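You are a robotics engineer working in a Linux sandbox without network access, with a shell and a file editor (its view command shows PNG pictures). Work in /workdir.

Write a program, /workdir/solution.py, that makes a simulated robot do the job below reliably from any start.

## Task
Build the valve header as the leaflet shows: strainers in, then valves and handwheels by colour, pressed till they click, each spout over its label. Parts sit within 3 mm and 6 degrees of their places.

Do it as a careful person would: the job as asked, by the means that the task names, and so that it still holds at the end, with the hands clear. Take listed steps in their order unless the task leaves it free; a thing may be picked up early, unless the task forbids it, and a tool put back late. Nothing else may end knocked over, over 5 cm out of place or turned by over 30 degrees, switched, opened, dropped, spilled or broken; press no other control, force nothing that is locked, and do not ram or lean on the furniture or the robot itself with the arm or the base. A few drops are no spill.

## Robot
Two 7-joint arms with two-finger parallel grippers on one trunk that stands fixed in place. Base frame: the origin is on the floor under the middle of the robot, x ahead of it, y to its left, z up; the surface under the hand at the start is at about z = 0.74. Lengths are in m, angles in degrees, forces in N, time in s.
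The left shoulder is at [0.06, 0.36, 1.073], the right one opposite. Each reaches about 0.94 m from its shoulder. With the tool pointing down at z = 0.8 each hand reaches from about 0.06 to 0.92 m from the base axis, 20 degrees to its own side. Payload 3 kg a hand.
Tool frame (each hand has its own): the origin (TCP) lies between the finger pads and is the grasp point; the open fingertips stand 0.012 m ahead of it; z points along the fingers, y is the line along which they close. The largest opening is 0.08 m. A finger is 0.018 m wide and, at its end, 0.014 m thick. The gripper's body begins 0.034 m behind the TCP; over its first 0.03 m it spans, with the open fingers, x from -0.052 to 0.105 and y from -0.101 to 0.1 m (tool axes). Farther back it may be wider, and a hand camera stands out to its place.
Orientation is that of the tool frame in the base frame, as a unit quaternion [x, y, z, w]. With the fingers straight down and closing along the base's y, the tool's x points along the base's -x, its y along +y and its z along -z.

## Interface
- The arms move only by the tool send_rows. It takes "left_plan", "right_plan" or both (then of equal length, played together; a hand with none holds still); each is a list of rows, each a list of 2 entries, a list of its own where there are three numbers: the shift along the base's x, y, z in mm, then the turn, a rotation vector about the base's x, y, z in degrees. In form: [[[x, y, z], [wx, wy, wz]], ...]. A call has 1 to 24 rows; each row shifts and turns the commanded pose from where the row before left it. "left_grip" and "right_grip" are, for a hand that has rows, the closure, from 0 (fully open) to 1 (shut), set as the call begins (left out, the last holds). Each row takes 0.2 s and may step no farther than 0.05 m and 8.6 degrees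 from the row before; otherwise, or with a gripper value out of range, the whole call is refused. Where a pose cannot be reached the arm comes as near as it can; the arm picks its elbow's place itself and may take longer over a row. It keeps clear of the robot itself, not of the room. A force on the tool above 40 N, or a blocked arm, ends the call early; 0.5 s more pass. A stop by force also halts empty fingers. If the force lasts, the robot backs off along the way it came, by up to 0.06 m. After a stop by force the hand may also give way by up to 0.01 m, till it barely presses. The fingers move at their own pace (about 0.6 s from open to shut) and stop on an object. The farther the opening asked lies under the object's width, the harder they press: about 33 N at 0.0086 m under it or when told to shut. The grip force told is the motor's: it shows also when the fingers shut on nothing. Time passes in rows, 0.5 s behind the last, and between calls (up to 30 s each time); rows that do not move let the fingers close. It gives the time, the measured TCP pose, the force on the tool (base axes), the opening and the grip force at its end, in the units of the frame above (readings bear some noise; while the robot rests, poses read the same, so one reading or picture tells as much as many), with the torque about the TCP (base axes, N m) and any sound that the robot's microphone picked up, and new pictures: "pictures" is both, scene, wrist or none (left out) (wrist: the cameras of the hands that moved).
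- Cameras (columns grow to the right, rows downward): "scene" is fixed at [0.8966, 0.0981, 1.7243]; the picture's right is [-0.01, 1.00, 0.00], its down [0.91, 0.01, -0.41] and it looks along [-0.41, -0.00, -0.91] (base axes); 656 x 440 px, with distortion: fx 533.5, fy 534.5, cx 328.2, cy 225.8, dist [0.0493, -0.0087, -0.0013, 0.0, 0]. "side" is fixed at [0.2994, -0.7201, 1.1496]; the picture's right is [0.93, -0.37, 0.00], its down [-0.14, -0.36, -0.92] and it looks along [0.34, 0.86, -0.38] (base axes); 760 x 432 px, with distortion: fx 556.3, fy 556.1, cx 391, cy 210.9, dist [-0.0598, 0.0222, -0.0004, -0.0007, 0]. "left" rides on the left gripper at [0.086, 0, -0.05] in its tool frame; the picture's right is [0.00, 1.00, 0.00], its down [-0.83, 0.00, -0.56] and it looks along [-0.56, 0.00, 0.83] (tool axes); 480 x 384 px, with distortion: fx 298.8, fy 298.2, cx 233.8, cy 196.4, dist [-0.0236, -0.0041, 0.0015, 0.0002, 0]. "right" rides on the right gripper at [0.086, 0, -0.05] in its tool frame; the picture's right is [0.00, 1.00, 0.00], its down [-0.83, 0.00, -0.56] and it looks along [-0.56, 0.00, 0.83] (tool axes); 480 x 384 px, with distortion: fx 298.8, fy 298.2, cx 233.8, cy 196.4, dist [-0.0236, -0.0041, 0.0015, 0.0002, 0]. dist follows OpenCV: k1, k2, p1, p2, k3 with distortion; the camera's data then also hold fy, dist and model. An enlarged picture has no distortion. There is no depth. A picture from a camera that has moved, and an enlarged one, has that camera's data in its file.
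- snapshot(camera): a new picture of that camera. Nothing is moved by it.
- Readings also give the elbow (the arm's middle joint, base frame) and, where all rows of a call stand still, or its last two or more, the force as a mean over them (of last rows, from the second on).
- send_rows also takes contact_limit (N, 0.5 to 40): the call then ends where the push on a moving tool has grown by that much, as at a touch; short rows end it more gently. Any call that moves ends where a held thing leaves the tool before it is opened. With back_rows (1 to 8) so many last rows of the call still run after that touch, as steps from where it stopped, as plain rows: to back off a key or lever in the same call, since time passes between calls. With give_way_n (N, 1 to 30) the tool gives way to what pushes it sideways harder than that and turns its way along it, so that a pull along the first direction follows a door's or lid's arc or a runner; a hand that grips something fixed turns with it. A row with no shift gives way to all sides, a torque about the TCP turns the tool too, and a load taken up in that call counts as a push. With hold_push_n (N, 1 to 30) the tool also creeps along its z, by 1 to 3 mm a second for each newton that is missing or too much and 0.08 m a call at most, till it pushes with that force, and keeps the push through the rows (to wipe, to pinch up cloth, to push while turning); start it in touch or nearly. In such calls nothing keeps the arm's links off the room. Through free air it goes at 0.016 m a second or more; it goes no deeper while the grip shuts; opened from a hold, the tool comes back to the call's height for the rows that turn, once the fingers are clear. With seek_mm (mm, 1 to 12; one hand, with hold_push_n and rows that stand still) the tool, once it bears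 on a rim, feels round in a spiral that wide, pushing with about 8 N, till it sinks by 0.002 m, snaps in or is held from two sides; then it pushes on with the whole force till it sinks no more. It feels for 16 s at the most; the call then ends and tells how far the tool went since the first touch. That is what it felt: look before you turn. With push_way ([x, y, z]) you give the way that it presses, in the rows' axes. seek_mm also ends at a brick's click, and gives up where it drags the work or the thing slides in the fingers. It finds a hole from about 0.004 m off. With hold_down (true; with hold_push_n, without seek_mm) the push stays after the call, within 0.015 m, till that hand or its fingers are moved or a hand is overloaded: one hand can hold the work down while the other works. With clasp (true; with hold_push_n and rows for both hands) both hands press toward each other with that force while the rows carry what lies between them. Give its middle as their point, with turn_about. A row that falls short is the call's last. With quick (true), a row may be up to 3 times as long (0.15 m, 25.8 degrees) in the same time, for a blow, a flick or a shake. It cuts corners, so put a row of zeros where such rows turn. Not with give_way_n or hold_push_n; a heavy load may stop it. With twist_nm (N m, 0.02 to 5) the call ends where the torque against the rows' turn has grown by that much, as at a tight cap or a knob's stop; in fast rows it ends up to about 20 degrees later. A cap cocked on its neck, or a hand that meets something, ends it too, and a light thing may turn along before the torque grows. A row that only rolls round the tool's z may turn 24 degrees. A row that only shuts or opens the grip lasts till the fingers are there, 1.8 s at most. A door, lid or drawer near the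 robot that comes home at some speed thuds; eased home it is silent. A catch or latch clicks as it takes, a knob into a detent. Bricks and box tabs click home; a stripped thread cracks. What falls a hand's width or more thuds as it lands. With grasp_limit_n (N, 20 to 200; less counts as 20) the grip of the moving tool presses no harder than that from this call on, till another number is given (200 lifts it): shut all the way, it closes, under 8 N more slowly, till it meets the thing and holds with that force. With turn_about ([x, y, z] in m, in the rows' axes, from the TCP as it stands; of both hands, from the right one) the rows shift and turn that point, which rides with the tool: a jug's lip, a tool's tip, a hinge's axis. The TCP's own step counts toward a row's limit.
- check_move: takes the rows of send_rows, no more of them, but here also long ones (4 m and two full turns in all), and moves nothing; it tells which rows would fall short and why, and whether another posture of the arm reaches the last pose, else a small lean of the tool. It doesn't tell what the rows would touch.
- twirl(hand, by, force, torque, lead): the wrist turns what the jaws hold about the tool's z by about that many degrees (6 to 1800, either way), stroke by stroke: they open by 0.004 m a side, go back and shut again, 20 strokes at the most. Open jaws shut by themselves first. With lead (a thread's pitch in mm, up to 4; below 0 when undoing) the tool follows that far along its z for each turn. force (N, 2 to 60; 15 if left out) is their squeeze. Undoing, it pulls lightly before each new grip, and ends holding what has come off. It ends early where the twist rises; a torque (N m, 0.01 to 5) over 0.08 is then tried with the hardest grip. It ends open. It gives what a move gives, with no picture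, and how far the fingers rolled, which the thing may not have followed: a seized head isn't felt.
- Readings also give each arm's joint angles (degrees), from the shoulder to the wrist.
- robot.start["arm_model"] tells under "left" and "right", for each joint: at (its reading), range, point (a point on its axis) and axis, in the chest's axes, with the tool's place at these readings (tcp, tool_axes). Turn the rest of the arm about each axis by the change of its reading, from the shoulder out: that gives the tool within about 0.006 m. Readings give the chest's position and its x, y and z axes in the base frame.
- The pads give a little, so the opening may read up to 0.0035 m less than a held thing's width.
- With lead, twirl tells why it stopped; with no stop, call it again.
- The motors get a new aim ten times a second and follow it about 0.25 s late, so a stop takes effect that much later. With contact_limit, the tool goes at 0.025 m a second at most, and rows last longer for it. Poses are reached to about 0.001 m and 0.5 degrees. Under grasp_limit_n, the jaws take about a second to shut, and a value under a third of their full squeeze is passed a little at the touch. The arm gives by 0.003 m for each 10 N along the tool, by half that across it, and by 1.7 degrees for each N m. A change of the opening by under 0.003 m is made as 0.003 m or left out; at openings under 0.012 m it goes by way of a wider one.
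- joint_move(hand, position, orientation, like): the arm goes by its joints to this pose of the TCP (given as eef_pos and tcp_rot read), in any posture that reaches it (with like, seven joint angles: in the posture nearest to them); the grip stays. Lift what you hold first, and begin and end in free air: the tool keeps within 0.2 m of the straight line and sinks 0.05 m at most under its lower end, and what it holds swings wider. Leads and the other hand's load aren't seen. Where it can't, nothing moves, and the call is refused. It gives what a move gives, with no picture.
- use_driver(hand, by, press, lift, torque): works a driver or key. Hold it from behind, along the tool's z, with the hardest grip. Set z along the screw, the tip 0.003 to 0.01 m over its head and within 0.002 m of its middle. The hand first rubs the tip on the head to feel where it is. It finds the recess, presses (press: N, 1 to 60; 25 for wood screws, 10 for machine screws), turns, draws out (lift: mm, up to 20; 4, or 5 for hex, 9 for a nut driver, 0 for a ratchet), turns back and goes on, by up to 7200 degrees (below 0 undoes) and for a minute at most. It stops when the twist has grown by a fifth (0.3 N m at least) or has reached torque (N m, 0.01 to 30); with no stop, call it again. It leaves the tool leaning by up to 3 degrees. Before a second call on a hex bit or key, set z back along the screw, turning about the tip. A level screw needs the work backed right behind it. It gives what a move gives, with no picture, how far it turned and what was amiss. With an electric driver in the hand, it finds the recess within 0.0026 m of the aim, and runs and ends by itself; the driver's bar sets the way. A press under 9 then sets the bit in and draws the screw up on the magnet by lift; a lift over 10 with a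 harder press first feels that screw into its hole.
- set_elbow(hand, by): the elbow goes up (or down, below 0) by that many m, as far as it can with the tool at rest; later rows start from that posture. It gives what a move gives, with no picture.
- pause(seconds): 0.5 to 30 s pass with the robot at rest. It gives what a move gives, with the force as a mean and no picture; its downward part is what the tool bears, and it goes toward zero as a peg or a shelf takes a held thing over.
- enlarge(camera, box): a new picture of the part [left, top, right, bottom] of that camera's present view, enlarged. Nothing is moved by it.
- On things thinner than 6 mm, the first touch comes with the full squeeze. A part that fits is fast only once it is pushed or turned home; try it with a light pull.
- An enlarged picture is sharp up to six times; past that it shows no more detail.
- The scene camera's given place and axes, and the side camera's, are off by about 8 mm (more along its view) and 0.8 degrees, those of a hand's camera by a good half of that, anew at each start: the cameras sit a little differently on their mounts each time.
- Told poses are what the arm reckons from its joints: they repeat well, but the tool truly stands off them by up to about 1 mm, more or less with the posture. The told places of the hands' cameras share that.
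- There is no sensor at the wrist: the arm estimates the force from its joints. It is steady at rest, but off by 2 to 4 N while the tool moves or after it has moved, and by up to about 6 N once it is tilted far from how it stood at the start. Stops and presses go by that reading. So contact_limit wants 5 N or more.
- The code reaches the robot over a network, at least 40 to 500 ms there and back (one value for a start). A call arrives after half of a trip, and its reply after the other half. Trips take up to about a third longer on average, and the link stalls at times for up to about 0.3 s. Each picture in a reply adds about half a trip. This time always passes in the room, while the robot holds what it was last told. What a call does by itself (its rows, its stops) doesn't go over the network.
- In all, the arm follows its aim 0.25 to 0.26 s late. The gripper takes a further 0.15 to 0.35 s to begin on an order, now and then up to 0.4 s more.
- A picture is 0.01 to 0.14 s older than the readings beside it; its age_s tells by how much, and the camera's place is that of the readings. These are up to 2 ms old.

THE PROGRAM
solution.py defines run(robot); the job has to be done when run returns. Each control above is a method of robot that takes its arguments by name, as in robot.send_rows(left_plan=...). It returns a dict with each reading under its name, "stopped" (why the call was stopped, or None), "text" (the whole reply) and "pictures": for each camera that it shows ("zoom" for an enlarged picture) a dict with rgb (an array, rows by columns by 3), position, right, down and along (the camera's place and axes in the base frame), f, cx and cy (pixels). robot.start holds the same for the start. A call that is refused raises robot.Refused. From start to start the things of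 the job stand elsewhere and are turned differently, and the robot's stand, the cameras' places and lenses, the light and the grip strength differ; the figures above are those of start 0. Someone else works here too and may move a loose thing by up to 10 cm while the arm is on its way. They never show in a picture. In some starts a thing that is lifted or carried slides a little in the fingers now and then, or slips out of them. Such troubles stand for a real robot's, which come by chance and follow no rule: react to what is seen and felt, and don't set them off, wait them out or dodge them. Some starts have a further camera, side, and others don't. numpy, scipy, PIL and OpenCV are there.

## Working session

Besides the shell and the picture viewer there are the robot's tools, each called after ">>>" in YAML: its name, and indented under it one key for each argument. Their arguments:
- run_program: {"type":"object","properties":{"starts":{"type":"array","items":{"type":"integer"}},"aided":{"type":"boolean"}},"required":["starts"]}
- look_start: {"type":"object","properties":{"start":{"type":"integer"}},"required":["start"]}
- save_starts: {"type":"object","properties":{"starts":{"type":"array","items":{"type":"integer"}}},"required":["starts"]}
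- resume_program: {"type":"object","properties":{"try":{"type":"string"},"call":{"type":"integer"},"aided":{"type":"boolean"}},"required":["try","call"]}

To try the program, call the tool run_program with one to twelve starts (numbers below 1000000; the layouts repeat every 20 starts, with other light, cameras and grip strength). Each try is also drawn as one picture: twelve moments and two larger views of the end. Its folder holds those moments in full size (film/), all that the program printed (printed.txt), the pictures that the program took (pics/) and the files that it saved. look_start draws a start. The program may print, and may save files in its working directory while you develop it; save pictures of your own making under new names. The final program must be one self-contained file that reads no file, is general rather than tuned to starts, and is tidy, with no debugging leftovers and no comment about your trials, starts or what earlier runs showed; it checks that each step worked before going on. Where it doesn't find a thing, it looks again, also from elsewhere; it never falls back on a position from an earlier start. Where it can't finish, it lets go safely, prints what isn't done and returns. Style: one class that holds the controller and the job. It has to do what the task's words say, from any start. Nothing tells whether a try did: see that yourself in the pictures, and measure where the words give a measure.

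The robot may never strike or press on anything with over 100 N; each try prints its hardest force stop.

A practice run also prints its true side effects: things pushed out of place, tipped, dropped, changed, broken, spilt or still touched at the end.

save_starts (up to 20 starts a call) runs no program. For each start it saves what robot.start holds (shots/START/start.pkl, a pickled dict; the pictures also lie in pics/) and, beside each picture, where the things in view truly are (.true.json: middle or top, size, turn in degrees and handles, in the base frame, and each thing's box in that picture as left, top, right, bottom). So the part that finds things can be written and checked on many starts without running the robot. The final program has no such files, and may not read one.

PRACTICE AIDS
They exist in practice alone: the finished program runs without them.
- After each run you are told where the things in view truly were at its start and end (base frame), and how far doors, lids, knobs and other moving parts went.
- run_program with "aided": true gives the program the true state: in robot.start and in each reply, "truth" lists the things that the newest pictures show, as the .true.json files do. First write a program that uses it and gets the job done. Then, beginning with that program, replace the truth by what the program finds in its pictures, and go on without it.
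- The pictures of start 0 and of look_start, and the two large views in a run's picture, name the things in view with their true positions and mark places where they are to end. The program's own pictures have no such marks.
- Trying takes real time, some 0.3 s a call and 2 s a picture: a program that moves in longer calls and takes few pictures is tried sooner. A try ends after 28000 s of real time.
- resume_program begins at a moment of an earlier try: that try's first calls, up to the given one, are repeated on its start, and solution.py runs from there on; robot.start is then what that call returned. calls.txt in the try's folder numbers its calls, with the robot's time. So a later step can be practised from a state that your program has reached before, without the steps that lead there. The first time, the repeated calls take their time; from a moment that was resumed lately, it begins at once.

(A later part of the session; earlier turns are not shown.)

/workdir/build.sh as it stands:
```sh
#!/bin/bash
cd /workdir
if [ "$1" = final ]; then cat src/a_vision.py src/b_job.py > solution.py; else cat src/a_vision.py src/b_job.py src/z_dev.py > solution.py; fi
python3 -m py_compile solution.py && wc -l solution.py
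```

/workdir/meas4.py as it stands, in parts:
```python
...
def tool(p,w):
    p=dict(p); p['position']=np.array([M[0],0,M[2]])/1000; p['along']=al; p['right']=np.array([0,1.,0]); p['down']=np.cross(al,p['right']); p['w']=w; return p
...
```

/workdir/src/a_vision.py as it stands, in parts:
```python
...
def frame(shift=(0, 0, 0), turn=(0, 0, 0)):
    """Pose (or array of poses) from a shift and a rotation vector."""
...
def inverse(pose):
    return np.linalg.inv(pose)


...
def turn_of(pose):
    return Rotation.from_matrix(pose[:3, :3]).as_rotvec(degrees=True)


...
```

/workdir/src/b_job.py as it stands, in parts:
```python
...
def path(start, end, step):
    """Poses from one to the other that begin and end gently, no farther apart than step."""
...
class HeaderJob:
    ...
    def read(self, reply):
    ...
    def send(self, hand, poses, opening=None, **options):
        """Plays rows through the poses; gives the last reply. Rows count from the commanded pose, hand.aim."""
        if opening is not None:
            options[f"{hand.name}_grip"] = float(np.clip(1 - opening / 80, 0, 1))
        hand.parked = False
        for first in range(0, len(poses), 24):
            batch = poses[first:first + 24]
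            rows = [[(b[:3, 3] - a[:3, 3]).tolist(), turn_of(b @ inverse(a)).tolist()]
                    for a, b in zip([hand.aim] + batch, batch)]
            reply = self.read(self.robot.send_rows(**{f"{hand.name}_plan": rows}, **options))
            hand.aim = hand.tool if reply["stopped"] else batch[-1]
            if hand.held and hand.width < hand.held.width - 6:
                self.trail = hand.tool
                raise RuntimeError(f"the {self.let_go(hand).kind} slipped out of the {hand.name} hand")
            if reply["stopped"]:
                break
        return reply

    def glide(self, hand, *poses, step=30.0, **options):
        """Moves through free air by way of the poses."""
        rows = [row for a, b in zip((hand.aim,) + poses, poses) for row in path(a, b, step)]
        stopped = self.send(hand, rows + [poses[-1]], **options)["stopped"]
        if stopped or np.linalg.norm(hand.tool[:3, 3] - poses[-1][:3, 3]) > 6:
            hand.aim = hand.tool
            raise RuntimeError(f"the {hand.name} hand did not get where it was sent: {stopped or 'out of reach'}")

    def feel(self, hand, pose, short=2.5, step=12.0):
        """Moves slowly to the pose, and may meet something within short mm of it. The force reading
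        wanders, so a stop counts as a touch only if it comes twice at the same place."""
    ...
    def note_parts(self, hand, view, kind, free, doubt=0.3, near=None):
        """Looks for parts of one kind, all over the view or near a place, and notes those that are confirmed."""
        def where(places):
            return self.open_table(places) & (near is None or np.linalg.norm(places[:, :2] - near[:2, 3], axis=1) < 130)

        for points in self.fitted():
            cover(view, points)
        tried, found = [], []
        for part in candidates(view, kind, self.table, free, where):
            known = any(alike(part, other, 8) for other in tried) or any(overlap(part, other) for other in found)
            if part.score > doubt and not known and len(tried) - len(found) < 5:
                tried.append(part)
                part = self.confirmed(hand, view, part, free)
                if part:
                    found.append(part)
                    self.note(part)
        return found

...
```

```bash
cd /workdir && grep -v '^\[[0-9]* p[0-9-]*\]       ' runs/018_start4/log.txt | grep -n -A60 "install wheel 0" | cut -c1-200 | head -110
```

```text
202:[408 p103] install wheel 0 0
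203-[411 p104]   confirm 0 wheel yellow 0.88 722.3 -370.6 753.4 tilt 0 head -0 -> same 
204-[411 p104]   confirm 0 wheel red 0.85 722.5 -280.7 753.1 tilt 0 head -0 -> same 
205-[411 p104]   confirm 0 wheel blue 0.85 656.3 -370.5 753.5 tilt 0 head -0 -> same 
206-[411 p104]   confirm 0 wheel green 0.78 654.7 -282.6 759.9 tilt 0 head -0 -> same 
207-[412 p105]     zoomfit wheel None 0.25 664.9 -211.8 754.2 tilt 0 head -0
208-[412 p105]   confirm 0 wheel None 0.41 665.3 -211.6 753.4 tilt 0 head -0 -> None 
209-[413 p106]     zoomfit wheel None 0.25 652.0 -168.8 759.0 tilt 0 head -0
210-[413 p106]   confirm 0 wheel None 0.39 652.4 -168.5 758.9 tilt 0 head -0 -> None 
211-[414 p107]     zoomfit wheel None 0.18 649.0 -213.1 758.3 tilt 0 head -0
212-[414 p107]   confirm 0 wheel None 0.38 648.7 -213.6 758.9 tilt 0 head -0 -> None 
213-[415 p108]     zoomfit wheel None 0.27 638.9 -244.7 747.5 tilt 0 head 0
214-[415 p108]   confirm 0 wheel None 0.37 638.9 -244.7 747.3 tilt 0 head 0 -> None 
215-[416 p109]     zoomfit wheel None 0.24 702.0 -211.9 754.1 tilt 0 head -0
216-[416 p109]   confirm 0 wheel None 0.37 702.3 -211.6 753.1 tilt 0 head -0 -> None 
217-[416 p109] pick right wheel green 0.78 654.7 -282.6 751.4 r 0.0 -0.0 -0.0 green 0
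218-[416 p109]   WAY right cost 1.6 room 4.8 yaw 0.0 pitch 0.0 hold 14.5 end False
219-[419 p111]     zoomfit wheel green 0.24 654.5 -282.1 758.9 tilt 0 head -0
220-[419 p111]   confirm 0 wheel green 0.54 654.3 -282.3 759.3 tilt 0 head -0 -> None 
221-[419 p111]   confirm 0 wheel blue 0.89 656.6 -370.9 752.7 tilt 0 head 0 -> same 
222-[419 p111]   confirm 0 wheel yellow 0.87 722.6 -370.7 753.0 tilt 0 head 0 -> same 
223-[419 p111]   confirm 0 wheel red 0.84 723.1 -280.5 752.6 tilt 0 head 0 -> same 
224-[419 p111]   confirm 0 wheel green 0.81 656.6 -280.5 752.9 tilt 0 head -0 -> same 
225-[420 p112]     zoomfit wheel None 0.27 646.0 -169.6 758.9 tilt 0 head -0
226-[420 p112]   confirm 0 wheel None 0.49 646.1 -169.8 759.0 tilt 0 head 0 -> None 
227-[421 p113]     zoomfit wheel None 0.21 657.1 -211.0 753.5 tilt 0 head 0
228-[421 p113]   confirm 0 wheel None 0.38 657.4 -210.8 752.9 tilt 0 head -0 -> None 
229-[422 p114]     zoomfit wheel None 0.24 636.2 -244.9 746.7 tilt 0 head 0
230-[422 p114]   confirm 0 wheel None 0.35 636.2 -244.9 746.9 tilt 0 head 0 -> None 
231-[423 p115]     zoomfit wheel None 0.16 633.4 -320.8 760.9 tilt 0 head -0
232-[423 p115]   confirm 0 wheel None 0.34 633.7 -321.0 760.2 tilt 0 head -0 -> None 
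233-[424 p116]     zoomfit wheel None 0.12 747.2 -213.7 759.1 tilt 0 head -0
234-[424 p116]   confirm 0 wheel None 0.32 746.8 -213.9 759.2 tilt 0 head -0 -> None 
235-[424 p116]   AGAIN wheel green 0.81 656.6 -280.5 752.9 tilt 0 head -0
236-[424 p116]   WAY right cost 1.6 room 4.8 yaw 0.0 pitch 0.0 hold 14.5 end False
237-[427 p117]   confirm 0 wheel green 0.74 656.9 -280.6 753.1 tilt 0 head 0 -> same 
238-[427 p117]   AGAIN wheel green 0.74 656.9 -280.6 753.1 tilt 0 head 0
239-[431 p117] mount right 0
240-[434 p119]   HELD wheel 0.72 was 0.2 -0.0 -12.2 r 0.0 -0.0 -0.6 now 0.3 -0.1 -12.2 r -0.0 0.1 -0.6
241-[434 p119]   header True 728.0 -13.0 739.7 r -0.0 -0.0 -4.2 
242-[434 p119]   stem valve 0 0.71 0.2 0.1 48.6 r -0.1 0.1 0.5 
243-[437 p121]   HELD wheel 0.74 was 0.3 -0.1 -12.2 r -0.0 0.1 -1.2 now 0.4 -0.1 -12.1 r 0.0 -0.1 -1.2
244-[437 p121]   header True 728.2 -13.0 739.9 r -0.0 -0.0 -4.2 
245-[437 p121]   stem valve 0 0.78 0.1 0.1 48.6 r -0.1 0.2 0.4 
246-[440 p123]   HELD wheel 0.72 was 0.4 -0.1 -12.1 r 0.0 -0.1 -0.7 now 0.3 -0.1 -12.2 r 0.0 -0.1 -0.7
247-[440 p123]   header True 728.3 -12.9 740.0 r -0.0 -0.0 -4.2 
248-[440 p123]   stem valve 0 0.77 0.1 0.1 48.6 r -0.1 0.2 0.3 
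249-[443 p125]   HELD wheel 0.70 was 0.3 -0.1 -12.2 r 0.0 -0.1 -0.3 now 0.3 -0.1 -12.2 r 0.0 -0.1 -0.3
250-[443 p125]   header True 728.1 -12.8 739.9 r -0.0 -0.0 -4.2 
251-[443 p125]   stem valve 0 0.78 0.1 0.0 48.6 r -0.1 0.2 0.3 
252-[446 p127]   HELD wheel 0.71 was 0.3 -0.1 -12.2 r 0.0 -0.1 -0.5 now 0.3 -0.1 -12.1 r 0.0 -0.1 -0.5
253-[446 p127]   header True 728.2 -12.8 739.9 r -0.0 -0.0 -4.2 
254-[446 p127]   stem valve 0 0.78 0.1 0.0 48.6 r -0.1 0.2 0.3 
255-[449 p129]   HELD wheel 0.70 was 0.3 -0.1 -12.1 r 0.0 -0.1 -0.4 now 0.3 -0.1 -12.1 r 0.0 -0.1 -0.4
256-[449 p129]   header True 728.1 -12.8 739.9 r -0.0 -0.0 -4.2 
257-[449 p129]   stem valve 0 0.79 0.1 0.0 48.6 r -0.1 0.2 0.3 
258-[450 p129] PRINT wheel 1: the wheel could not be lined up
259-[450 p129] mount right 0
260-[453 p131]   HELD wheel 0.70 was 0.3 -0.1 -12.1 r 0.0 -0.1 -0.6 now 0.3 -0.1 -12.2 r 0.0 0.1 -0.6
261-[453 p131]   header True 728.2 -13.0 739.8 r -0.0 -0.0 -4.2 
262-[453 p131]   stem valve 0 0.71 0.1 0.1 48.7 r -0.1 0.1 0.2 
```

```bash
cd /workdir && awk '/^\[4(2[4-9]|3[0-9]|4[0-6]) /' runs/018_start4/log.txt | cut -c1-200; grep -n "HOME" runs/018_start4/log.txt
```

```text
[424 p116]     zoomfit wheel None 0.12 747.2 -213.7 759.1 tilt 0 head -0
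[424 p116]   confirm 0 wheel None 0.32 746.8 -213.9 759.2 tilt 0 head -0 -> None 
[424 p116]   AGAIN wheel green 0.81 656.6 -280.5 752.9 tilt 0 head -0
[424 p116]   WAY right cost 1.6 room 4.8 yaw 0.0 pitch 0.0 hold 14.5 end False
[425 p116]       r 3 656.2 -281.7 851.3 yaw 0.6 pitch 0.1 F -0.9 -0.1 -1.4 w 49.0  
[426 p116]       r 12 656.2 -281.7 777.5 yaw 0.6 pitch 0.1 F -2.5 -0.1 0.1 w 49.0  
[427 p117]   confirm 0 wheel green 0.74 656.9 -280.6 753.1 tilt 0 head 0 -> same 
[427 p117]   AGAIN wheel green 0.74 656.9 -280.6 753.1 tilt 0 head 0
[428 p117]       r 3 656.2 -281.6 777.6 yaw 0.6 pitch -0.0 F -2.4 -0.1 0.0 w 49.0  
[429 p117]       r 5 656.6 -282.3 757.0 yaw 0.6 pitch -0.0 F -1.6 0.6 0.9 w 49.0  
[430 p117]       r 1 656.7 -282.5 756.8 yaw 0.6 pitch -0.0 F -2.2 0.7 2.9 w 38.1  
[431 p117]       r 20 656.5 -282.3 898.7 yaw 0.6 pitch -0.0 F -1.8 -0.1 -1.8 w 38.1  
[431 p117] mount right 0
[432 p117]       r 11 720.7 -133.6 904.6 yaw -3.0 pitch 0.1 F -2.1 0.6 -0.7 w 38.1  
[434 p119]   HELD wheel 0.72 was 0.2 -0.0 -12.2 r 0.0 -0.0 -0.6 now 0.3 -0.1 -12.2 r -0.0 0.1 -0.6
[434 p119]   header True 728.0 -13.0 739.7 r -0.0 -0.0 -4.2 
[434 p119]   stem valve 0 0.71 0.2 0.1 48.6 r -0.1 0.1 0.5 
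[435 p119]       r 6 719.0 -133.6 874.0 yaw -2.1 pitch 0.2 F -1.8 0.3 -1.5 w 38.1  
[437 p121]   HELD wheel 0.74 was 0.3 -0.1 -12.2 r -0.0 0.1 -1.2 now 0.4 -0.1 -12.1 r 0.0 -0.1 -1.2
[437 p121]   header True 728.2 -13.0 739.9 r -0.0 -0.0 -4.2 
[437 p121]   stem valve 0 0.78 0.1 0.1 48.6 r -0.1 0.2 0.4 
[438 p121]       r 3 719.0 -133.6 874.1 yaw -2.6 pitch 0.2 F -2.5 -0.1 -1.7 w 38.1  
[440 p123]   HELD wheel 0.72 was 0.4 -0.1 -12.1 r 0.0 -0.1 -0.7 now 0.3 -0.1 -12.2 r 0.0 -0.1 -0.7
[440 p123]   header True 728.3 -12.9 740.0 r -0.0 -0.0 -4.2 
[440 p123]   stem valve 0 0.77 0.1 0.1 48.6 r -0.1 0.2 0.3 
[441 p123]       r 3 719.1 -133.6 873.9 yaw -3.1 pitch 0.7 F -3.3 0.6 -1.2 w 38.1  
[443 p125]   HELD wheel 0.70 was 0.3 -0.1 -12.2 r 0.0 -0.1 -0.3 now 0.3 -0.1 -12.2 r 0.0 -0.1 -0.3
[443 p125]   header True 728.1 -12.8 739.9 r -0.0 -0.0 -4.2 
[443 p125]   stem valve 0 0.78 0.1 0.0 48.6 r -0.1 0.2 0.3 
[444 p125]       r 3 719.1 -133.6 874.0 yaw -3.1 pitch 0.7 F -3.2 0.6 -1.3 w 38.1  
[446 p127]   HELD wheel 0.71 was 0.3 -0.1 -12.2 r 0.0 -0.1 -0.5 now 0.3 -0.1 -12.1 r 0.0 -0.1 -0.5
[446 p127]   header True 728.2 -12.8 739.9 r -0.0 -0.0 -4.2 
[446 p127]   stem valve 0 0.78 0.1 0.0 48.6 r -0.1 0.2 0.3 
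55:[39 p20]   HOME 718.9 -132.6 825.6 r -0.1 -0.2 -4.1
93:[70 p29]   HOME 725.5 -52.6 825.5 r 0.1 -0.1 -4.1
156:[120 p43]   HOME 732.9 27.4 825.0 r -0.2 0.4 -3.9
221:[172 p57]   HOME 737.8 107.2 825.3 r 0.2 0.5 -4.0
290:[224 p71]   HOME 719.7 -132.5 832.4 r -0.1 -0.4 -3.2
370:[289 p83]   HOME 725.1 -52.8 831.6 r -0.2 -0.4 -3.5
422:[333 p91]   HOME 731.6 27.3 832.7 r -0.2 -0.1 -4.1
477:[380 p101]   HOME 738.9 106.9 831.1 r 0.0 0.3 -4.1
645:[495 p152]   HOME 719.6 -132.5 862.8 r -0.0 0.1 -2.3
688:[528 p160]   HOME 725.3 -52.6 862.2 r 0.0 -0.2 -2.1
836:[636 p200]   HOME 732.5 27.4 863.1 r 0.2 0.9 -2.6
906:[689 p212]   HOME 738.6 106.8 861.4 r 0.5 0.6 -2.9
```

```bash
cd /workdir && sed -n 1,6p runs/018_start4/calls.txt | cut -c1-600; awk '/^\[(2[0-9][0-9]|3[0-9][0-9]|4[01][0-9]) /' runs/018_start4/log.txt | grep -v "confirm\|zoomfit\|header" | cut -c1-140 | sed -n 1,150p
```

```text
1 2.2 s send_rows
2 6.0 s send_rows
3 6.2 s snapshot
4 9.1 s send_rows
5 9.2 s snapshot
6 11.5 s send_rows
[200 p63]       l 17 511.9 -5.6 897.0 yaw -1.9 pitch 0.5 F -0.3 -0.3 -3.2 w 35.8  
[202 p65]   HELD valve 0.82 was 1.3 0.0 -45.6 r -0.0 -0.4 0.3 now 1.2 0.1 -45.2 r 0.0 -0.5 0.3
[202 p65]   DOWN 512.9 -6.5 784.5 yaw -2 pitch -0 part tilt 0
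[203 p65]       l 4 511.8 -6.1 865.3 yaw -1.9 pitch 0.5 F -0.7 -0.6 -3.1 w 35.8  
[204 p65]       l 12 511.7 -6.2 791.8 yaw -1.9 pitch 0.5 F 0.2 -0.4 -2.4 w 35.8  
[205 p65]       l 12 512.3 -6.6 785.5 yaw -1.9 pitch 0.5 F 0.5 -0.6 -0.8 w 35.8  stopped in row 8 (left hand): the force on the tool changed
[206 p65]       l 1 512.3 -6.7 785.5 yaw -1.9 pitch 0.6 F 0.6 -0.7 -0.4 w 56.0  
[207 p65]       l 8 512.4 -5.8 846.0 yaw -1.9 pitch 0.6 F -0.7 0.3 -1.5 w 56.0  
[207 p65] pick right valve green 0.77 513.1 -6.3 739.2 r 0.0 0.0 -1.6 green 0
[207 p65]   WAY right cost 1.2 room 7.6 yaw -2.0 pitch 0.0 hold 45.0 end False
[208 p65]       l 20 449.5 433.1 1019.3 yaw -0.1 pitch -0.0 F -0.9 -1.8 -1.5 w 56.0  
[209 p65]       r 24 512.4 -6.9 862.7 yaw -1.4 pitch -0.2 F -2.4 -1.2 -0.7 w 56.0  
[210 p65]       r 3 512.5 -7.4 853.6 yaw -1.4 pitch -0.3 F -1.8 1.8 -0.9 w 56.0  
[211 p66]   AGAIN valve green 0.73 512.6 -7.0 775.1 tilt 0 head -2
[211 p66]   WAY right cost 1.2 room 7.6 yaw -2.0 pitch 0.0 hold 45.0 end False
[212 p66]       r 3 512.6 -7.4 853.7 yaw -1.4 pitch -0.3 F -1.8 1.9 -1.0 w 56.0  
[213 p66]       r 6 511.9 -8.4 829.5 yaw -1.4 pitch -0.3 F -2.9 -0.1 1.0 w 56.0  
[214 p67]   AGAIN valve green 0.79 512.7 -6.9 775.3 tilt 0 head -2
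[215 p67]       r 3 511.9 -8.4 829.5 yaw -1.4 pitch -0.3 F -2.9 -0.1 0.9 w 56.0  
[216 p67]       r 8 512.7 -8.2 784.6 yaw -1.4 pitch -0.3 F -1.7 -0.8 0.0 w 56.0  
[217 p67]       r 1 512.4 -8.1 783.4 yaw -1.4 pitch -0.2 F -1.3 -0.1 -0.9 w 35.8  
[218 p67]       r 16 512.1 -7.9 892.8 yaw -1.4 pitch -0.2 F -3.0 -0.7 -3.1 w 35.8  
[218 p67] mount right 0
[219 p67]       r 15 720.4 -133.7 905.0 yaw -3.0 pitch -0.2 F -1.8 1.0 -3.6 w 35.8  
[221 p69]   HELD valve 0.76 was 0.1 -0.0 -43.8 r -0.0 0.2 -0.4 now -0.1 -0.0 -43.8 r 0.0 0.3 -1.0
[222 p69]       r 6 718.7 -133.4 876.4 yaw -3.0 pitch -0.2 F -1.6 0.5 -3.0 w 35.8  
[224 p71]   HELD valve 0.79 was -0.1 -0.0 -43.8 r 0.0 0.3 -1.0 now -0.2 -0.1 -43.8 r 0.0 0.4 -0.9
[224 p71]   HOME 719.7 -132.5 832.4 r -0.1 -0.4 -3.2
[225 p71]       r 3 718.7 -133.3 873.3 yaw -3.0 pitch -0.2 F -1.1 0.2 -2.2 w 35.8  
[226 p71]       r 3 719.5 -133.4 869.4 yaw -3.0 pitch -0.2 F -1.7 -0.2 -1.9 w 35.8  
[227 p71]       r 3 719.5 -132.4 866.8 yaw -3.0 pitch -0.2 F -1.9 0.0 -3.4 w 35.8  
[228 p71]       r 3 719.7 -132.5 864.4 yaw -3.0 pitch -0.2 F -2.2 -0.7 -2.2 w 35.8  
[229 p71]       r 3 719.6 -132.5 860.6 yaw -3.0 pitch -0.2 F -1.3 0.6 -2.4 w 35.8  
[230 p71]       r 3 719.8 -133.3 858.0 yaw -3.0 pitch -0.3 F -0.3 -0.2 -2.0 w 35.8  
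[231 p71]       r 3 719.6 -133.0 855.0 yaw -3.0 pitch -0.3 F -2.0 0.9 -1.2 w 35.8  
[232 p71]       r 3 719.9 -132.1 852.2 yaw -3.4 pitch -0.7 F -2.1 -0.6 -1.8 w 35.8  
[233 p71]       r 3 719.7 -132.3 850.6 yaw -3.4 pitch -0.8 F 0.9 -0.9 2.2 w 35.8  
[234 p71]       r 3 720.2 -132.2 848.5 yaw -3.4 pitch -0.5 F 0.2 0.1 3.1 w 35.8  
[235 p71]       r 3 719.9 -132.3 846.5 yaw -3.4 pitch -0.6 F 0.4 0.1 4.0 w 35.8  
[236 p71]       r 3 720.2 -132.1 844.4 yaw -3.4 pitch -0.6 F 0.5 -1.3 5.1 w 35.8  
[237 p71]       r 3 720.1 -132.2 843.3 yaw -2.9 pitch -0.5 F 0.1 0.5 9.4 w 35.8  
[238 p71]       r 2 720.1 -132.2 843.2 yaw -2.9 pitch -0.5 F -0.8 0.2 11.7 w 35.8  
[239 p71]       r 2 720.0 -132.3 842.4 yaw -3.2 pitch -0.5 F -1.9 -0.9 15.0 w 35.8  
[240 p71]       r 2 719.9 -132.4 842.3 yaw -3.2 pitch -0.6 F 0.2 1.5 16.9 w 35.8  
[241 p71]       r 2 719.9 -132.4 842.1 yaw -3.3 pitch -0.6 F -0.1 1.1 18.5 w 35.8  
[242 p71]       r 2 719.8 -132.3 841.7 yaw -3.3 pitch -0.6 F -0.7 1.4 19.9 w 35.8  
[243 p71]       r 2 719.9 -132.3 838.8 yaw -3.4 pitch -0.8 F 0.8 2.0 15.5 w 35.8  
[244 p71]       r 2 720.0 -132.4 836.6 yaw -3.4 pitch -0.6 F 0.5 1.5 15.5 w 35.8  
[245 p71]       r 2 720.2 -132.5 835.1 yaw -3.4 pitch -0.6 F 0.6 1.5 15.6 w 35.8 snap 
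[246 p71]       r 2 720.0 -132.2 833.5 yaw -3.0 pitch -0.5 F 3.9 0.5 14.6 w 35.8  
[247 p71]       r 2 720.0 -132.3 832.8 yaw -3.0 pitch -0.5 F 2.8 0.1 17.6 w 35.8  
[248 p71]       r 2 720.0 -132.3 832.7 yaw -3.0 pitch -0.6 F -1.7 0.8 20.8 w 35.8  
[249 p71]       r 2 719.9 -132.3 832.7 yaw -3.0 pitch -0.7 F 0.5 0.9 21.7 w 35.8  
[250 p71]       r 10 719.8 -132.4 832.6 yaw -2.9 pitch -0.8 F 1.6 1.0 1.1 w 35.8  
[251 p71]       r 1 719.8 -132.4 832.7 yaw -2.9 pitch -0.8 F -2.1 -1.1 -0.1 w 56.0  
[252 p71]       r 7 718.6 -133.5 875.7 yaw -2.4 pitch -0.8 F -2.8 -0.2 -1.7 w 56.0  
[254 p73]   MOUNTED valve 0 0.85 -0.0 0.0 48.9 r -0.1 0.3 0.3 
[254 p73] install valve 1 0
[254 p73] pick left valve yellow 0.83 770.8 334.9 745.2 r 0.0 -0.0 0.1 yellow 0
[254 p73]   WAY left cost 1.4 room 7.6 yaw 0.0 pitch 0.0 hold 45.0 end False
[255 p73]       r 19 449.4 -433.4 1018.3 yaw 0.3 pitch -0.0 F -1.3 -0.6 -0.7 w 56.0  
[256 p73]       l 24 770.7 335.4 855.0 yaw -0.1 pitch -0.0 F 0.2 0.4 -0.1 w 56.0  
[257 p74]   AGAIN valve yellow 0.73 770.4 334.7 780.4 tilt 0 head 1
[257 p74]   WAY left cost 1.5 room 7.6 yaw 0.0 pitch 0.0 hold 45.0 end False
[258 p74]       l 3 770.7 335.5 855.1 yaw -0.1 pitch -0.0 F 0.1 0.4 -0.1 w 56.0  
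[259 p74]       l 5 770.4 335.4 835.3 yaw -0.1 pitch -0.0 F -0.4 0.1 0.6 w 56.0  
[260 p75]   AGAIN valve yellow 0.76 770.3 334.5 780.1 tilt 0 head 0
[261 p75]       l 3 770.4 335.4 835.3 yaw -0.1 pitch -0.0 F -0.4 0.1 0.5 w 56.0  
[262 p75]       l 8 770.0 335.4 789.6 yaw -0.1 pitch -0.0 F -0.5 -0.1 0.1 w 56.0  
[263 p75]       l 1 770.0 335.2 789.6 yaw -0.1 pitch -0.0 F -0.3 -0.2 0.0 w 35.8  
[264 p75]       l 20 769.6 335.3 927.1 yaw -0.1 pitch -0.0 F -0.1 0.0 -4.3 w 35.8  
[264 p75] put_down left
[264 p75]   DOWN 512.9 -6.5 785.1 yaw -2 pitch -0 part tilt 0
[265 p75]       l 24 512.5 -5.9 927.4 yaw -2.2 pitch 0.0 F 0.1 1.7 -2.3 w 35.8  
[267 p77]   HELD valve 0.80 was 0.3 0.0 -45.2 r -0.0 -0.1 0.5 now 0.1 0.0 -44.6 r 0.0 -0.4 0.4
[267 p77]   DOWN 512.9 -6.5 784.6 yaw -2 pitch -0 part tilt 0
[268 p77]       l 6 512.9 -5.8 864.7 yaw -2.2 pitch 0.0 F 0.2 -0.6 -3.4 w 35.8  
[269 p77]       l 12 512.4 -6.0 790.7 yaw -2.2 pitch 0.0 F -0.4 -0.1 -2.6 w 35.8  
[270 p77]       l 12 513.1 -6.0 784.9 yaw -2.2 pitch 0.0 F -0.5 0.3 -0.9 w 35.8  stopped in row 7 (left hand): the force on the tool changed
[271 p77]       l 1 513.1 -6.0 784.9 yaw -2.2 pitch 0.0 F -0.5 0.2 -0.8 w 56.0  
[272 p77]       l 8 512.4 -5.6 844.9 yaw -2.2 pitch 0.1 F -0.3 -0.7 -1.4 w 56.0  
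[272 p77] pick right valve yellow 0.76 513.2 -6.0 739.9 r 0.0 0.0 -1.8 yellow 0
[272 p77]   WAY right cost 1.2 room 7.6 yaw -2.0 pitch 0.0 hold 45.0 end False
[273 p77]       l 21 449.3 432.3 1019.4 yaw -0.1 pitch -0.3 F -0.6 -0.6 -2.2 w 56.0  
[274 p77]       r 24 512.2 -6.7 892.9 yaw -1.3 pitch -0.2 F -2.1 -0.5 -0.8 w 56.0  
[275 p77]       r 5 512.6 -7.4 852.8 yaw -1.8 pitch -0.1 F -1.7 -0.7 -1.6 w 56.0  
[276 p78]   AGAIN valve yellow 0.75 512.6 -6.2 775.0 tilt 0 head -2
[276 p78]   WAY right cost 1.2 room 7.6 yaw -2.0 pitch 0.0 hold 45.0 end False
[277 p78]       r 3 512.5 -7.4 852.8 yaw -1.8 pitch -0.1 F -1.6 -0.7 -1.7 w 56.0  
[278 p78]       r 6 511.9 -7.5 827.4 yaw -1.8 pitch -0.1 F 0.1 -0.9 -1.4 w 56.0  
[279 p79]   AGAIN valve yellow 0.78 512.8 -6.3 775.2 tilt 0 head -2
[280 p79]       r 3 512.0 -7.6 827.5 yaw -1.8 pitch -0.1 F 0.0 -0.9 -1.4 w 56.0  
[281 p79]       r 8 512.7 -7.7 782.2 yaw -1.8 pitch -0.1 F -2.4 -0.6 -0.1 w 56.0  
[282 p79]       r 1 512.7 -7.6 782.4 yaw -1.8 pitch -0.1 F -2.8 0.3 0.3 w 35.8  
[283 p79]       r 20 511.6 -7.6 923.2 yaw -1.8 pitch -0.2 F -1.2 -0.5 -2.3 w 35.8  
[283 p79] mount right 1
[284 p79]       r 15 723.9 -54.5 904.2 yaw -3.4 pitch -0.1 F -2.1 -0.1 -3.2 w 35.8  
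[286 p81]   HELD valve 0.82 was -0.0 0.0 -42.9 r -0.0 0.1 -0.2 now -0.2 0.1 -42.5 r 0.1 0.4 -0.7
[287 p81]       r 6 724.5 -53.8 873.5 yaw -3.4 pitch -0.1 F -1.9 -2.1 -1.5 w 35.8  
[289 p83]   HELD valve 0.82 was -0.2 0.1 -42.5 r 0.1 0.4 -0.7 now -0.3 0.1 -42.6 r 0.2 0.4 -0.7
[289 p83]   HOME 725.1 -52.8 831.6 r -0.2 -0.4 -3.5
[290 p83]       r 3 724.7 -53.9 870.6 yaw -3.4 pitch -0.1 F -1.4 -0.6 -1.2 w 35.8  
[291 p83]       r 3 724.9 -54.1 867.7 yaw -3.1 pitch -0.5 F -2.0 -0.4 -3.1 w 35.8  
[292 p83]       r 3 725.1 -53.0 864.7 yaw -3.1 pitch -0.3 F -1.4 -0.8 -3.5 w 35.8  
[293 p83]       r 3 724.7 -53.2 861.1 yaw -3.1 pitch -0.3 F -3.0 0.9 -1.9 w 35.8  
[294 p83]       r 3 724.9 -53.3 858.4 yaw -3.6 pitch -0.5 F -2.3 -0.1 -0.7 w 35.8  
[295 p83]       r 3 725.0 -53.2 855.6 yaw -3.6 pitch -0.5 F -1.2 -0.7 -1.7 w 35.8  
[296 p83]       r 3 725.1 -52.4 852.3 yaw -3.6 pitch -0.5 F -1.2 0.0 -1.4 w 35.8  
[297 p83]       r 3 725.3 -52.4 850.4 yaw -3.7 pitch -0.5 F -2.7 -0.1 0.7 w 35.8  
[298 p83]       r 3 725.4 -52.6 848.2 yaw -3.2 pitch -0.3 F -3.6 1.2 1.1 w 35.8  
[299 p83]       r 3 725.1 -52.6 845.6 yaw -3.3 pitch -0.6 F -0.1 0.3 1.4 w 35.8  
[300 p83]       r 3 725.2 -52.4 842.4 yaw -3.3 pitch -0.4 F -2.8 -1.5 4.4 w 35.8  
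[301 p83]       r 3 725.0 -52.4 842.0 yaw -3.3 pitch -0.6 F -0.9 -1.7 7.4 w 35.8  
[302 p83]       r 3 725.1 -52.8 840.8 yaw -3.3 pitch -0.6 F -1.7 -0.5 12.1 w 35.8  
[303 p83]       r 2 725.2 -52.8 840.4 yaw -3.3 pitch -0.5 F -2.5 -0.6 13.9 w 35.8  
[304 p83]       r 2 725.0 -52.6 840.1 yaw -3.3 pitch -0.7 F -0.6 -0.3 14.9 w 35.8  
[305 p83]       r 2 725.4 -52.8 836.9 yaw -3.7 pitch -0.4 F -1.5 -0.1 10.6 w 35.8  
[306 p83]       r 2 725.5 -52.8 835.5 yaw -3.7 pitch -0.4 F -3.3 -1.2 9.7 w 35.8  
[307 p83]       r 3 725.4 -52.9 831.9 yaw -3.4 pitch -0.5 F 1.7 -0.1 7.6 w 35.8 snap 
[308 p83]       r 3 725.5 -53.0 831.4 yaw -3.6 pitch -0.5 F -0.6 0.1 14.5 w 35.8  
[309 p83]       r 2 725.5 -53.0 831.4 yaw -3.6 pitch -0.5 F -1.9 -0.5 16.7 w 35.8  
[310 p83]       r 2 725.4 -52.9 831.2 yaw -3.6 pitch -0.5 F -0.2 -0.6 19.3 w 35.8  
[311 p83]       r 2 725.5 -52.8 831.2 yaw -3.6 pitch -0.6 F -1.9 -1.4 21.8 w 35.8  
[312 p83]       r 2 725.5 -52.7 831.2 yaw -3.6 pitch -0.6 F -4.1 -2.4 24.1 w 35.8  
[313 p83]       r 9 725.4 -52.8 831.2 yaw -3.3 pitch -0.7 F 1.5 2.2 4.0 w 35.8  
[314 p83]       r 1 725.4 -52.8 831.1 yaw -3.3 pitch -0.7 F -2.0 0.3 0.8 w 56.0  
[315 p83]       r 7 724.3 -53.5 873.5 yaw -3.3 pitch -0.7 F -3.9 -0.5 -2.1 w 56.0  
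[317 p85]   MOUNTED valve 1 0.86 -0.1 0.1 48.9 r -0.0 0.2 0.0 
[317 p85] install valve 2 0
[317 p85] pick left valve blue 0.66 680.9 334.7 744.3 r 0.0 0.0 -0.3 blue 0
[317 p85]   WAY left cost 1.3 room 7.6 yaw 0.0 pitch 0.0 hold 45.0 end False
[318 p85]       r 21 449.3 -433.4 1017.1 yaw 0.5 pitch 0.1 F -0.3 0.9 -1.4 w 56.0  
[319 p85]       l 20 680.7 335.5 853.8 yaw -0.1 pitch -0.2 F -0.5 -1.9 -0.3 w 56.0  
[320 p86]   AGAIN valve blue 0.78 680.5 334.7 780.0 tilt 0 head 0
[320 p86]   WAY left cost 1.3 room 7.6 yaw 0.0 pitch 0.0 hold 45.0 end False
[321 p86]       l 3 679.6 335.6 853.7 yaw -0.1 pitch -0.3 F -0.3 -1.9 -0.8 w 56.0  
[322 p86]       l 5 679.8 335.5 834.1 yaw -0.1 pitch -0.3 F -0.1 -1.0 0.8 w 56.0  
[323 p87]   AGAIN valve blue 0.80 680.4 334.4 780.0 tilt 0 head 0
[324 p87]       l 3 679.8 335.4 834.2 yaw -0.1 pitch -0.3 F -0.1 -1.0 0.8 w 56.0  
[325 p87]       l 8 679.7 335.0 788.7 yaw -0.1 pitch -0.3 F -0.3 -0.1 0.8 w 56.0  
[326 p87]       l 1 679.7 335.0 788.8 yaw -0.1 pitch -0.3 F -0.4 -0.3 0.8 w 35.8  
[327 p87]       l 20 680.2 334.8 925.4 yaw -0.1 pitch -0.3 F -0.2 -2.0 -4.9 w 35.8  
[327 p87] mount left 2
[328 p87]       l 20 729.7 27.5 906.0 yaw -4.6 pitch -0.3 F -1.0 -0.3 -1.9 w 35.8  
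[330 p89]   HELD valve 0.79 was 0.5 0.0 -44.5 r 0.0 0.3 0.4 now 0.2 0.2 -43.7 r 0.2 0.1 0.2
[331 p89]       l 6 730.9 27.3 875.6 yaw -4.1 pitch -0.3 F -0.4 -0.6 -1.3 w 35.8  
[333 p91]   HELD valve 0.79 was 0.2 0.2 -43.7 r 0.2 0.1 0.2 now 0.2 0.1 -43.7 r 0.2 0.1 0.2
[333 p91]   HOME 731.6 27.3 832.7 r -0.2 -0.1 -4.1
[334 p91]       l 3 730.6 27.3 871.9 yaw -4.1 pitch -0.3 F -0.4 -0.1 -0.8 w 35.8  
[335 p91]       l 3 731.9 27.6 869.2 yaw -4.1 pitch -0.2 F -0.6 -0.7 -1.6 w 35.8  
```

```bash
cd /workdir && python3 - <<'E'
import re
s=open('src/b_job.py').read()
s=s.replace('''            if reply["stopped"]:
                break
        return reply

    def glide(self, hand, *poses, step=30.0, **options):
        """Moves through free air by way of the poses."""
        rows = [row for a, b in zip((hand.aim,) + poses, poses) for row in path(a, b, step)]
        stopped = self.send(hand, rows + [poses[-1]], **options)["stopped"]
        if stopped or np.linalg.norm(hand.tool[:3, 3] - poses[-1][:3, 3]) > 6:
            hand.aim = hand.tool
            raise RuntimeError(f"the {hand.name} hand did not get where it was sent: {stopped or 'out of reach'}")
''','''            if reply["stopped"]:
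                break
        return reply

    def glide(self, hand, *poses, step=30.0, **options):
        """Moves through free air by way of the poses. Where the tool ends corrects the reckoning of the commanded pose."""
        rows = [row for a, b in zip((hand.aim,) + poses, poses) for row in path(a, b, step)]
        stopped = self.send(hand, rows + [poses[-1]], **options)["stopped"]
        error = inverse(poses[-1]) @ hand.tool
        if stopped or np.linalg.norm(error[:3, 3]) > 6:
            hand.aim = hand.tool
            raise RuntimeError(f"the {hand.name} hand did not get where it was sent: {stopped or 'out of reach'}")
        hand.aim = hand.aim @ frame(0.35 * error[:3, 3], 0.35 * turn_of(error))
''')
s=s.replace('''            if part.score > doubt and not known and len(tried) - len(found) < 5:
''','''            likely = part.score > doubt and (free or part.colour or kind != "wheel")
            if likely and not known and len(tried) - len(found) < 5:
''')
open('src/b_job.py','w').write(s)
E
./build.sh
```

```text
1459 solution.py
```

>>> run_program:
  starts: [10,18,19]

```text
start 10: the program ran to its end; ended at 711 s after 505 calls; force stops 0; side effects: none; picture: runs/019_start10/film.png
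truly, at the start (base frame, m): copper header middle [0.672, 0.03, 0.778], turned -95.0 degrees; mesh strainer middle [0.731, -0.206, 0.764], turned -90.0 degrees; mesh strainer middle [0.731, -0.252, 0.764], turned -90.0 degrees; mesh strainer middle [0.731, -0.298, 0.764], turned -90.0 degrees; mesh strainer middle [0.731, -0.344, 0.764], turned -90.0 degrees; red push-fit valve middle [0.712, 0.285, 0.781], turned -90.0 degrees; red handwheel middle [0.673, -0.23, 0.753], turned -90.0 degrees; blue push-fit valve middle [0.622, 0.385, 0.781], turned -90.0 degrees; blue handwheel middle [0.607, -0.32, 0.753], turned -90.0 degrees; yellow push-fit valve middle [0.712, 0.385, 0.781], turned -90.0 degrees; yellow handwheel middle [0.673, -0.32, 0.753], turned -90.0 degrees; green push-fit valve middle [0.622, 0.285, 0.781], turned -90.0 degrees; green handwheel middle [0.607, -0.23, 0.753], turned -90.0 degrees; valve tray middle [0.665, 0.335, 0.747], turned -90.0 degrees; header leaflet middle [0.882, 0.005, 0.873], turned -89.0 degrees; handwheel tray middle [0.665, -0.275, 0.747], turned -90.0 degrees
truly, at the end (base frame, m): copper header middle [0.672, 0.03, 0.778], turned -95.0 degrees; mesh strainer middle [0.682, -0.091, 0.809], turned -127.0 degrees; mesh strainer middle [0.689, -0.012, 0.809], turned -95.0 degrees; mesh strainer middle [0.695, 0.068, 0.809], turned -93.0 degrees; mesh strainer middle [0.702, 0.148, 0.809], turned -95.0 degrees; red push-fit valve middle [0.694, 0.148, 0.825], turned -95.0 degrees; red handwheel middle [0.702, 0.148, 0.858], turned -94.0 degrees; blue push-fit valve middle [0.687, 0.069, 0.825], turned -95.0 degrees; blue handwheel middle [0.695, 0.068, 0.858], turned -93.0 degrees; yellow push-fit valve middle [0.68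, -0.011, 0.825], turned -95.0 degrees; yellow handwheel middle [0.688, -0.012, 0.858], turned -95.0 degrees; green push-fit valve middle [0.673, -0.091, 0.825], turned -95.0 degrees; green handwheel middle [0.681, -0.092, 0.858], turned -96.0 degrees; valve tray middle [0.665, 0.335, 0.747], turned -90.0 degrees; handwheel tray middle [0.665, -0.275, 0.747], turned -90.0 degrees
The header is built.
calls 505 time 711 cpu 22

start 18: the program ran to its end; ended at 768 s after 502 calls; force stops 0; side effects: none; picture: runs/019_start18/film.png
truly, at the start (base frame, m): copper header middle [0.668, -0.02, 0.778], turned -81.0 degrees; mesh strainer middle [0.73, -0.253, 0.764], turned -92.0 degrees; mesh strainer middle [0.729, -0.299, 0.764], turned -92.0 degrees; mesh strainer middle [0.727, -0.345, 0.764], turned -92.0 degrees; mesh strainer middle [0.726, -0.391, 0.764], turned -92.0 degrees; red push-fit valve middle [0.712, 0.235, 0.781], turned -90.0 degrees; red handwheel middle [0.672, -0.275, 0.753], turned -92.0 degrees; blue push-fit valve middle [0.622, 0.335, 0.781], turned -90.0 degrees; blue handwheel middle [0.603, -0.363, 0.753], turned -92.0 degrees; yellow push-fit valve middle [0.712, 0.335, 0.781], turned -90.0 degrees; yellow handwheel middle [0.669, -0.365, 0.753], turned -92.0 degrees; green push-fit valve middle [0.622, 0.235, 0.781], turned -90.0 degrees; green handwheel middle [0.606, -0.273, 0.753], turned -92.0 degrees; handwheel tray middle [0.662, -0.32, 0.747], turned -92.0 degrees; valve tray middle [0.665, 0.285, 0.747], turned -90.0 degrees; header leaflet middle [0.886, -0.015, 0.873], turned -91.0 degrees
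truly, at the end (base frame, m): copper header middle [0.668, -0.02, 0.778], turned -81.0 degrees; mesh strainer middle [0.707, -0.135, 0.809], turned -72.0 degrees; mesh strainer middle [0.694, -0.057, 0.809], turned -100.0 degrees; mesh strainer middle [0.681, 0.022, 0.809], turned -83.0 degrees; mesh strainer middle [0.669, 0.101, 0.809], turned -86.0 degrees; red push-fit valve middle [0.66, 0.1, 0.825], turned -81.0 degrees; red handwheel middle [0.668, 0.101, 0.858], turned -82.0 degrees; blue push-fit valve middle [0.673, 0.021, 0.825], turned -81.0 degrees; blue handwheel middle [0.681, 0.022, 0.858], turned -80.0 degrees; yellow push-fit valve middle [0.686, -0.058, 0.825], turned -81.0 degrees; yellow handwheel middle [0.694, -0.057, 0.858], turned -78.0 degrees; green push-fit valve middle [0.699, -0.137, 0.825], turned -81.0 degrees; green handwheel middle [0.707, -0.136, 0.858], turned -81.0 degrees; handwheel tray middle [0.662, -0.32, 0.747], turned -92.0 degrees; valve tray middle [0.665, 0.285, 0.747], turned -90.0 degrees
valve 1: the valve slipped out of the right hand
The header is built.
calls 502 time 768 cpu 22

start 19: the program ran to its end; ended at 1629 s after 1181 calls; force stops 0; side effects: none; picture: runs/019_start19/film.png
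truly, at the start (base frame, m): copper header middle [0.675, 0.035, 0.778], turned -83.0 degrees; mesh strainer middle [0.732, -0.216, 0.764], turned -98.0 degrees; mesh strainer middle [0.725, -0.262, 0.764], turned -98.0 degrees; mesh strainer middle [0.719, -0.307, 0.764], turned -98.0 degrees; mesh strainer middle [0.712, -0.353, 0.764], turned -98.0 degrees; red push-fit valve middle [0.712, 0.285, 0.781], turned -90.0 degrees; red handwheel middle [0.671, -0.231, 0.753], turned -98.0 degrees; blue push-fit valve middle [0.622, 0.385, 0.781], turned -90.0 degrees; blue handwheel middle [0.593, -0.311, 0.753], turned -98.0 degrees; yellow push-fit valve middle [0.712, 0.385, 0.781], turned -90.0 degrees; yellow handwheel middle [0.658, -0.32, 0.753], turned -98.0 degrees; green push-fit valve middle [0.622, 0.285, 0.781], turned -90.0 degrees; green handwheel middle [0.606, -0.222, 0.753], turned -98.0 degrees; handwheel tray middle [0.657, -0.275, 0.747], turned -98.0 degrees; valve tray middle [0.665, 0.335, 0.747], turned -90.0 degrees
truly, at the end (base frame, m): copper header middle [0.675, 0.035, 0.778], turned -83.0 degrees; mesh strainer middle [0.709, -0.082, 0.809], turned -90.0 degrees; mesh strainer middle [0.7, -0.002, 0.809], turned -117.0 degrees; mesh strainer middle [0.691, 0.077, 0.809], turned -116.0 degrees; mesh strainer middle [0.681, 0.156, 0.809], turned -93.0 degrees; red push-fit valve middle [0.673, 0.155, 0.825], turned -83.0 degrees; red handwheel middle [0.681, 0.157, 0.858], turned -82.0 degrees; blue push-fit valve middle [0.683, 0.076, 0.825], turned -84.0 degrees; blue handwheel middle [0.69, 0.076, 0.858], turned -88.0 degrees; yellow push-fit valve middle [0.692, -0.004, 0.825], turned -84.0 degrees; yellow handwheel middle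 [0.703, -0.301, 0.753], turned -97.0 degrees; green push-fit valve middle [0.701, -0.083, 0.825], turned -83.0 degrees; green handwheel middle [0.709, -0.082, 0.858], turned -87.0 degrees; valve tray middle [0.665, 0.335, 0.747], turned -90.0 degrees; handwheel tray middle [0.657, -0.275, 0.747], turned -98.0 degrees
wheel 2: the wheel could not be fitted
wheel 2: the wheel could not be fitted
Not done: wheel 2
calls 1181 time 1629 cpu 126
```

```bash
cd /workdir; grep -v '^\[[0-9]* p[0-9-]*\]       ' runs/019_start19/log.txt | grep -A70 "install wheel 0" | cut -c1-170 | head -120
```

```text
[388 p103] install wheel 0 0
[391 p104]   confirm 0 wheel yellow 0.87 702.0 -299.6 753.2 tilt 0 head 0 -> same 
[391 p104]   confirm 0 wheel red 0.85 670.3 -230.3 753.3 tilt 0 head 0 -> same 
[391 p104]   confirm 0 wheel green 0.81 604.5 -221.1 756.9 tilt 0 head 0 -> same 
[391 p104]   confirm 0 wheel blue 0.68 592.0 -310.7 748.6 tilt 0 head 0 -> same 
[391 p104] pick right wheel green 0.81 604.5 -221.1 748.4 r 0.0 0.0 0.0 green 0
[391 p104]   WAY right cost 1.5 room 4.8 yaw 0.0 pitch 0.0 hold 14.5 end False
[393 p105]   confirm 0 wheel green 0.81 605.4 -220.9 753.0 tilt 0 head 0 -> same 
[393 p105]   AGAIN wheel green 0.81 605.4 -220.9 753.0 tilt 0 head 0
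[393 p105]   WAY right cost 1.5 room 4.8 yaw 0.0 pitch 0.0 hold 14.5 end False
[396 p106]   confirm 0 wheel green 0.76 605.6 -221.4 752.8 tilt 0 head 0 -> same 
[396 p106]   AGAIN wheel green 0.76 605.6 -221.4 752.8 tilt 0 head 0
[400 p106] mount right 0
[403 p108]   HELD wheel 0.63 was -0.1 -0.0 -14.6 r -0.0 0.0 -0.0 now 0.1 -0.1 -14.3 r -0.1 0.7 -0.0
[403 p108]   header True 694.1 38.1 740.0 r 0.0 -0.0 6.6 
[403 p108]   stem valve 0 0.69 0.2 -0.1 48.3 r 0.1 0.2 -0.0 
[406 p110]   HELD wheel 0.68 was 0.1 -0.1 -14.3 r -0.1 0.7 -8.0 now 0.5 -0.0 -14.8 r 0.0 1.4 -8.0
[406 p110]   header True 694.1 37.9 739.9 r 0.0 0.0 6.6 
[406 p110]   stem valve 0 0.76 0.1 -0.1 48.4 r 0.1 0.3 -0.1 
[406 p110]   HOME 707.6 -81.6 863.1 r 0.1 -1.1 15.2
[424 p111]   header True 694.3 37.9 740.1 r 0.0 -0.0 6.6 
[425 p112]   MOUNTED wheel 0 0.80 0.3 0.4 108.8 r -0.6 -0.1 -0.0 
[425 p112] install wheel 1 0
[425 p112] pick right wheel yellow 0.87 702.0 -299.6 744.7 r 0.0 0.0 0.0 yellow 0
[425 p112]   WAY right cost 1.6 room 4.8 yaw 0.0 pitch 0.0 hold 14.5 end False
[427 p113]   confirm 0 wheel yellow 0.82 702.7 -299.8 752.9 tilt 0 head 0 -> same 
[427 p113]   AGAIN wheel yellow 0.82 702.7 -299.8 752.9 tilt 0 head 0
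[427 p113]   WAY right cost 1.6 room 4.8 yaw 0.0 pitch 0.0 hold 14.5 end False
[430 p114]   confirm 0 wheel None 0.77 702.6 -300.2 753.2 tilt 0 head -0 -> None 
[431 p115]   confirm 0 wheel red 0.62 670.9 -230.6 753.4 tilt 0 head 0 -> wheel red 0.61 670.7 -230.7 753.4 tilt 0 head 0 
[432 p116]   confirm 1 wheel None 0.77 702.6 -300.2 753.2 tilt 0 head 0 -> None 
[433 p117]   confirm 1 wheel red 0.59 670.7 -230.7 753.7 tilt 1 head -0 -> wheel red 0.62 670.7 -230.7 753.4 tilt 0 head -0 
[434 p118]     zoomfit wheel None 0.32 689.9 -309.8 770.1 tilt 35 head 11
[434 p118]   confirm 1 wheel None 0.51 690.4 -309.6 769.5 tilt 36 head 10 -> None 
[435 p119]     zoomfit wheel None 0.40 693.2 -299.3 754.9 tilt 17 head 161
[435 p119]   confirm 1 wheel None 0.50 692.5 -299.3 755.4 tilt 17 head 160 -> None 
[436 p120]     zoomfit wheel None 0.29 696.3 -306.6 760.2 tilt 17 head 91
[436 p120]   confirm 1 wheel None 0.43 696.4 -306.4 760.2 tilt 16 head 91 -> None 
[437 p121]     zoomfit wheel None 0.29 684.3 -296.4 764.7 tilt 91 head -165
[437 p121]   confirm 1 wheel None 0.43 684.1 -296.2 764.8 tilt 91 head -164 -> None 
[437 p121]   AGAIN None
[437 p121] pick right wheel yellow 0.76 655.6 -313.6 759.1 r 0.0 0.0 -0.0 yellow 0
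[437 p121]   WAY right cost 1.6 room 4.8 yaw 0.0 pitch 0.0 hold 14.5 end False
[440 p123]     zoomfit wheel None -0.03 655.6 -312.9 767.8 tilt 0 head -0
[440 p123]   confirm 0 wheel None -0.11 655.8 -312.9 767.6 tilt 0 head -0 -> None 
[440 p123]   confirm 0 wheel blue 0.87 592.1 -309.6 753.2 tilt 0 head 0 -> same 
[440 p123]   confirm 0 wheel yellow 0.82 702.5 -299.8 753.2 tilt 0 head 0 -> same 
[440 p123]   confirm 0 wheel red 0.81 670.9 -230.2 753.2 tilt 0 head 0 -> same 
[440 p123]   AGAIN wheel yellow 0.82 702.5 -299.8 753.2 tilt 0 head 0
[440 p123]   WAY right cost 1.6 room 4.8 yaw 0.0 pitch 0.0 hold 14.5 end False
[442 p124]   confirm 0 wheel yellow 0.81 702.4 -299.9 753.0 tilt 0 head 0 -> same 
[442 p124]   AGAIN wheel yellow 0.81 702.4 -299.9 753.0 tilt 0 head 0
[442 p124]   WAY right cost 1.6 room 4.8 yaw 0.0 pitch 0.0 hold 14.5 end False
[445 p125]   confirm 0 wheel None 0.76 702.7 -300.1 752.9 tilt 0 head -0 -> None 
[446 p126]   confirm 0 wheel red 0.62 671.0 -230.4 753.0 tilt 0 head -0 -> wheel red 0.62 670.9 -230.6 753.1 tilt 0 head 0 
[447 p127]   confirm 1 wheel None 0.76 702.6 -300.1 752.9 tilt 0 head 0 -> None 
[448 p128]   confirm 1 wheel red 0.59 670.7 -230.6 753.3 tilt 1 head 0 -> wheel red 0.62 670.9 -230.5 753.1 tilt 0 head 0 
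[449 p129]     zoomfit wheel None 0.37 689.8 -309.8 769.7 tilt 36 head 10
[449 p129]   confirm 1 wheel None 0.52 690.0 -309.7 769.6 tilt 35 head 11 -> None 
[450 p130]     zoomfit wheel None 0.31 691.3 -299.5 756.3 tilt 17 head 156
[450 p130]   confirm 1 wheel None 0.49 690.8 -299.4 756.5 tilt 17 head 156 -> None 
[451 p131]     zoomfit wheel None 0.35 694.5 -298.2 758.1 tilt 30 head -155
[451 p131]   confirm 1 wheel None 0.44 694.8 -298.4 757.9 tilt 30 head -158 -> None 
[452 p132]     zoomfit wheel None 0.25 691.1 -303.4 760.0 tilt 90 head 164
[452 p132]   confirm 1 wheel None 0.41 690.9 -303.4 760.3 tilt 90 head 165 -> None 
[452 p132]   AGAIN None
[454 p133]   confirm 0 wheel blue 0.88 591.7 -309.5 753.1 tilt 0 head 0 -> same 
[454 p133]   confirm 0 wheel yellow 0.84 702.0 -299.7 753.2 tilt 0 head 0 -> same 
[454 p133]   confirm 0 wheel red 0.82 670.4 -230.4 753.3 tilt 0 head -0 -> same 
[454 p133] pick right wheel yellow 0.84 702.0 -299.7 744.7 r 0.0 0.0 0.0 yellow 0
[454 p133]   WAY right cost 1.6 room 4.8 yaw 0.0 pitch 0.0 hold 14.5 end False
```

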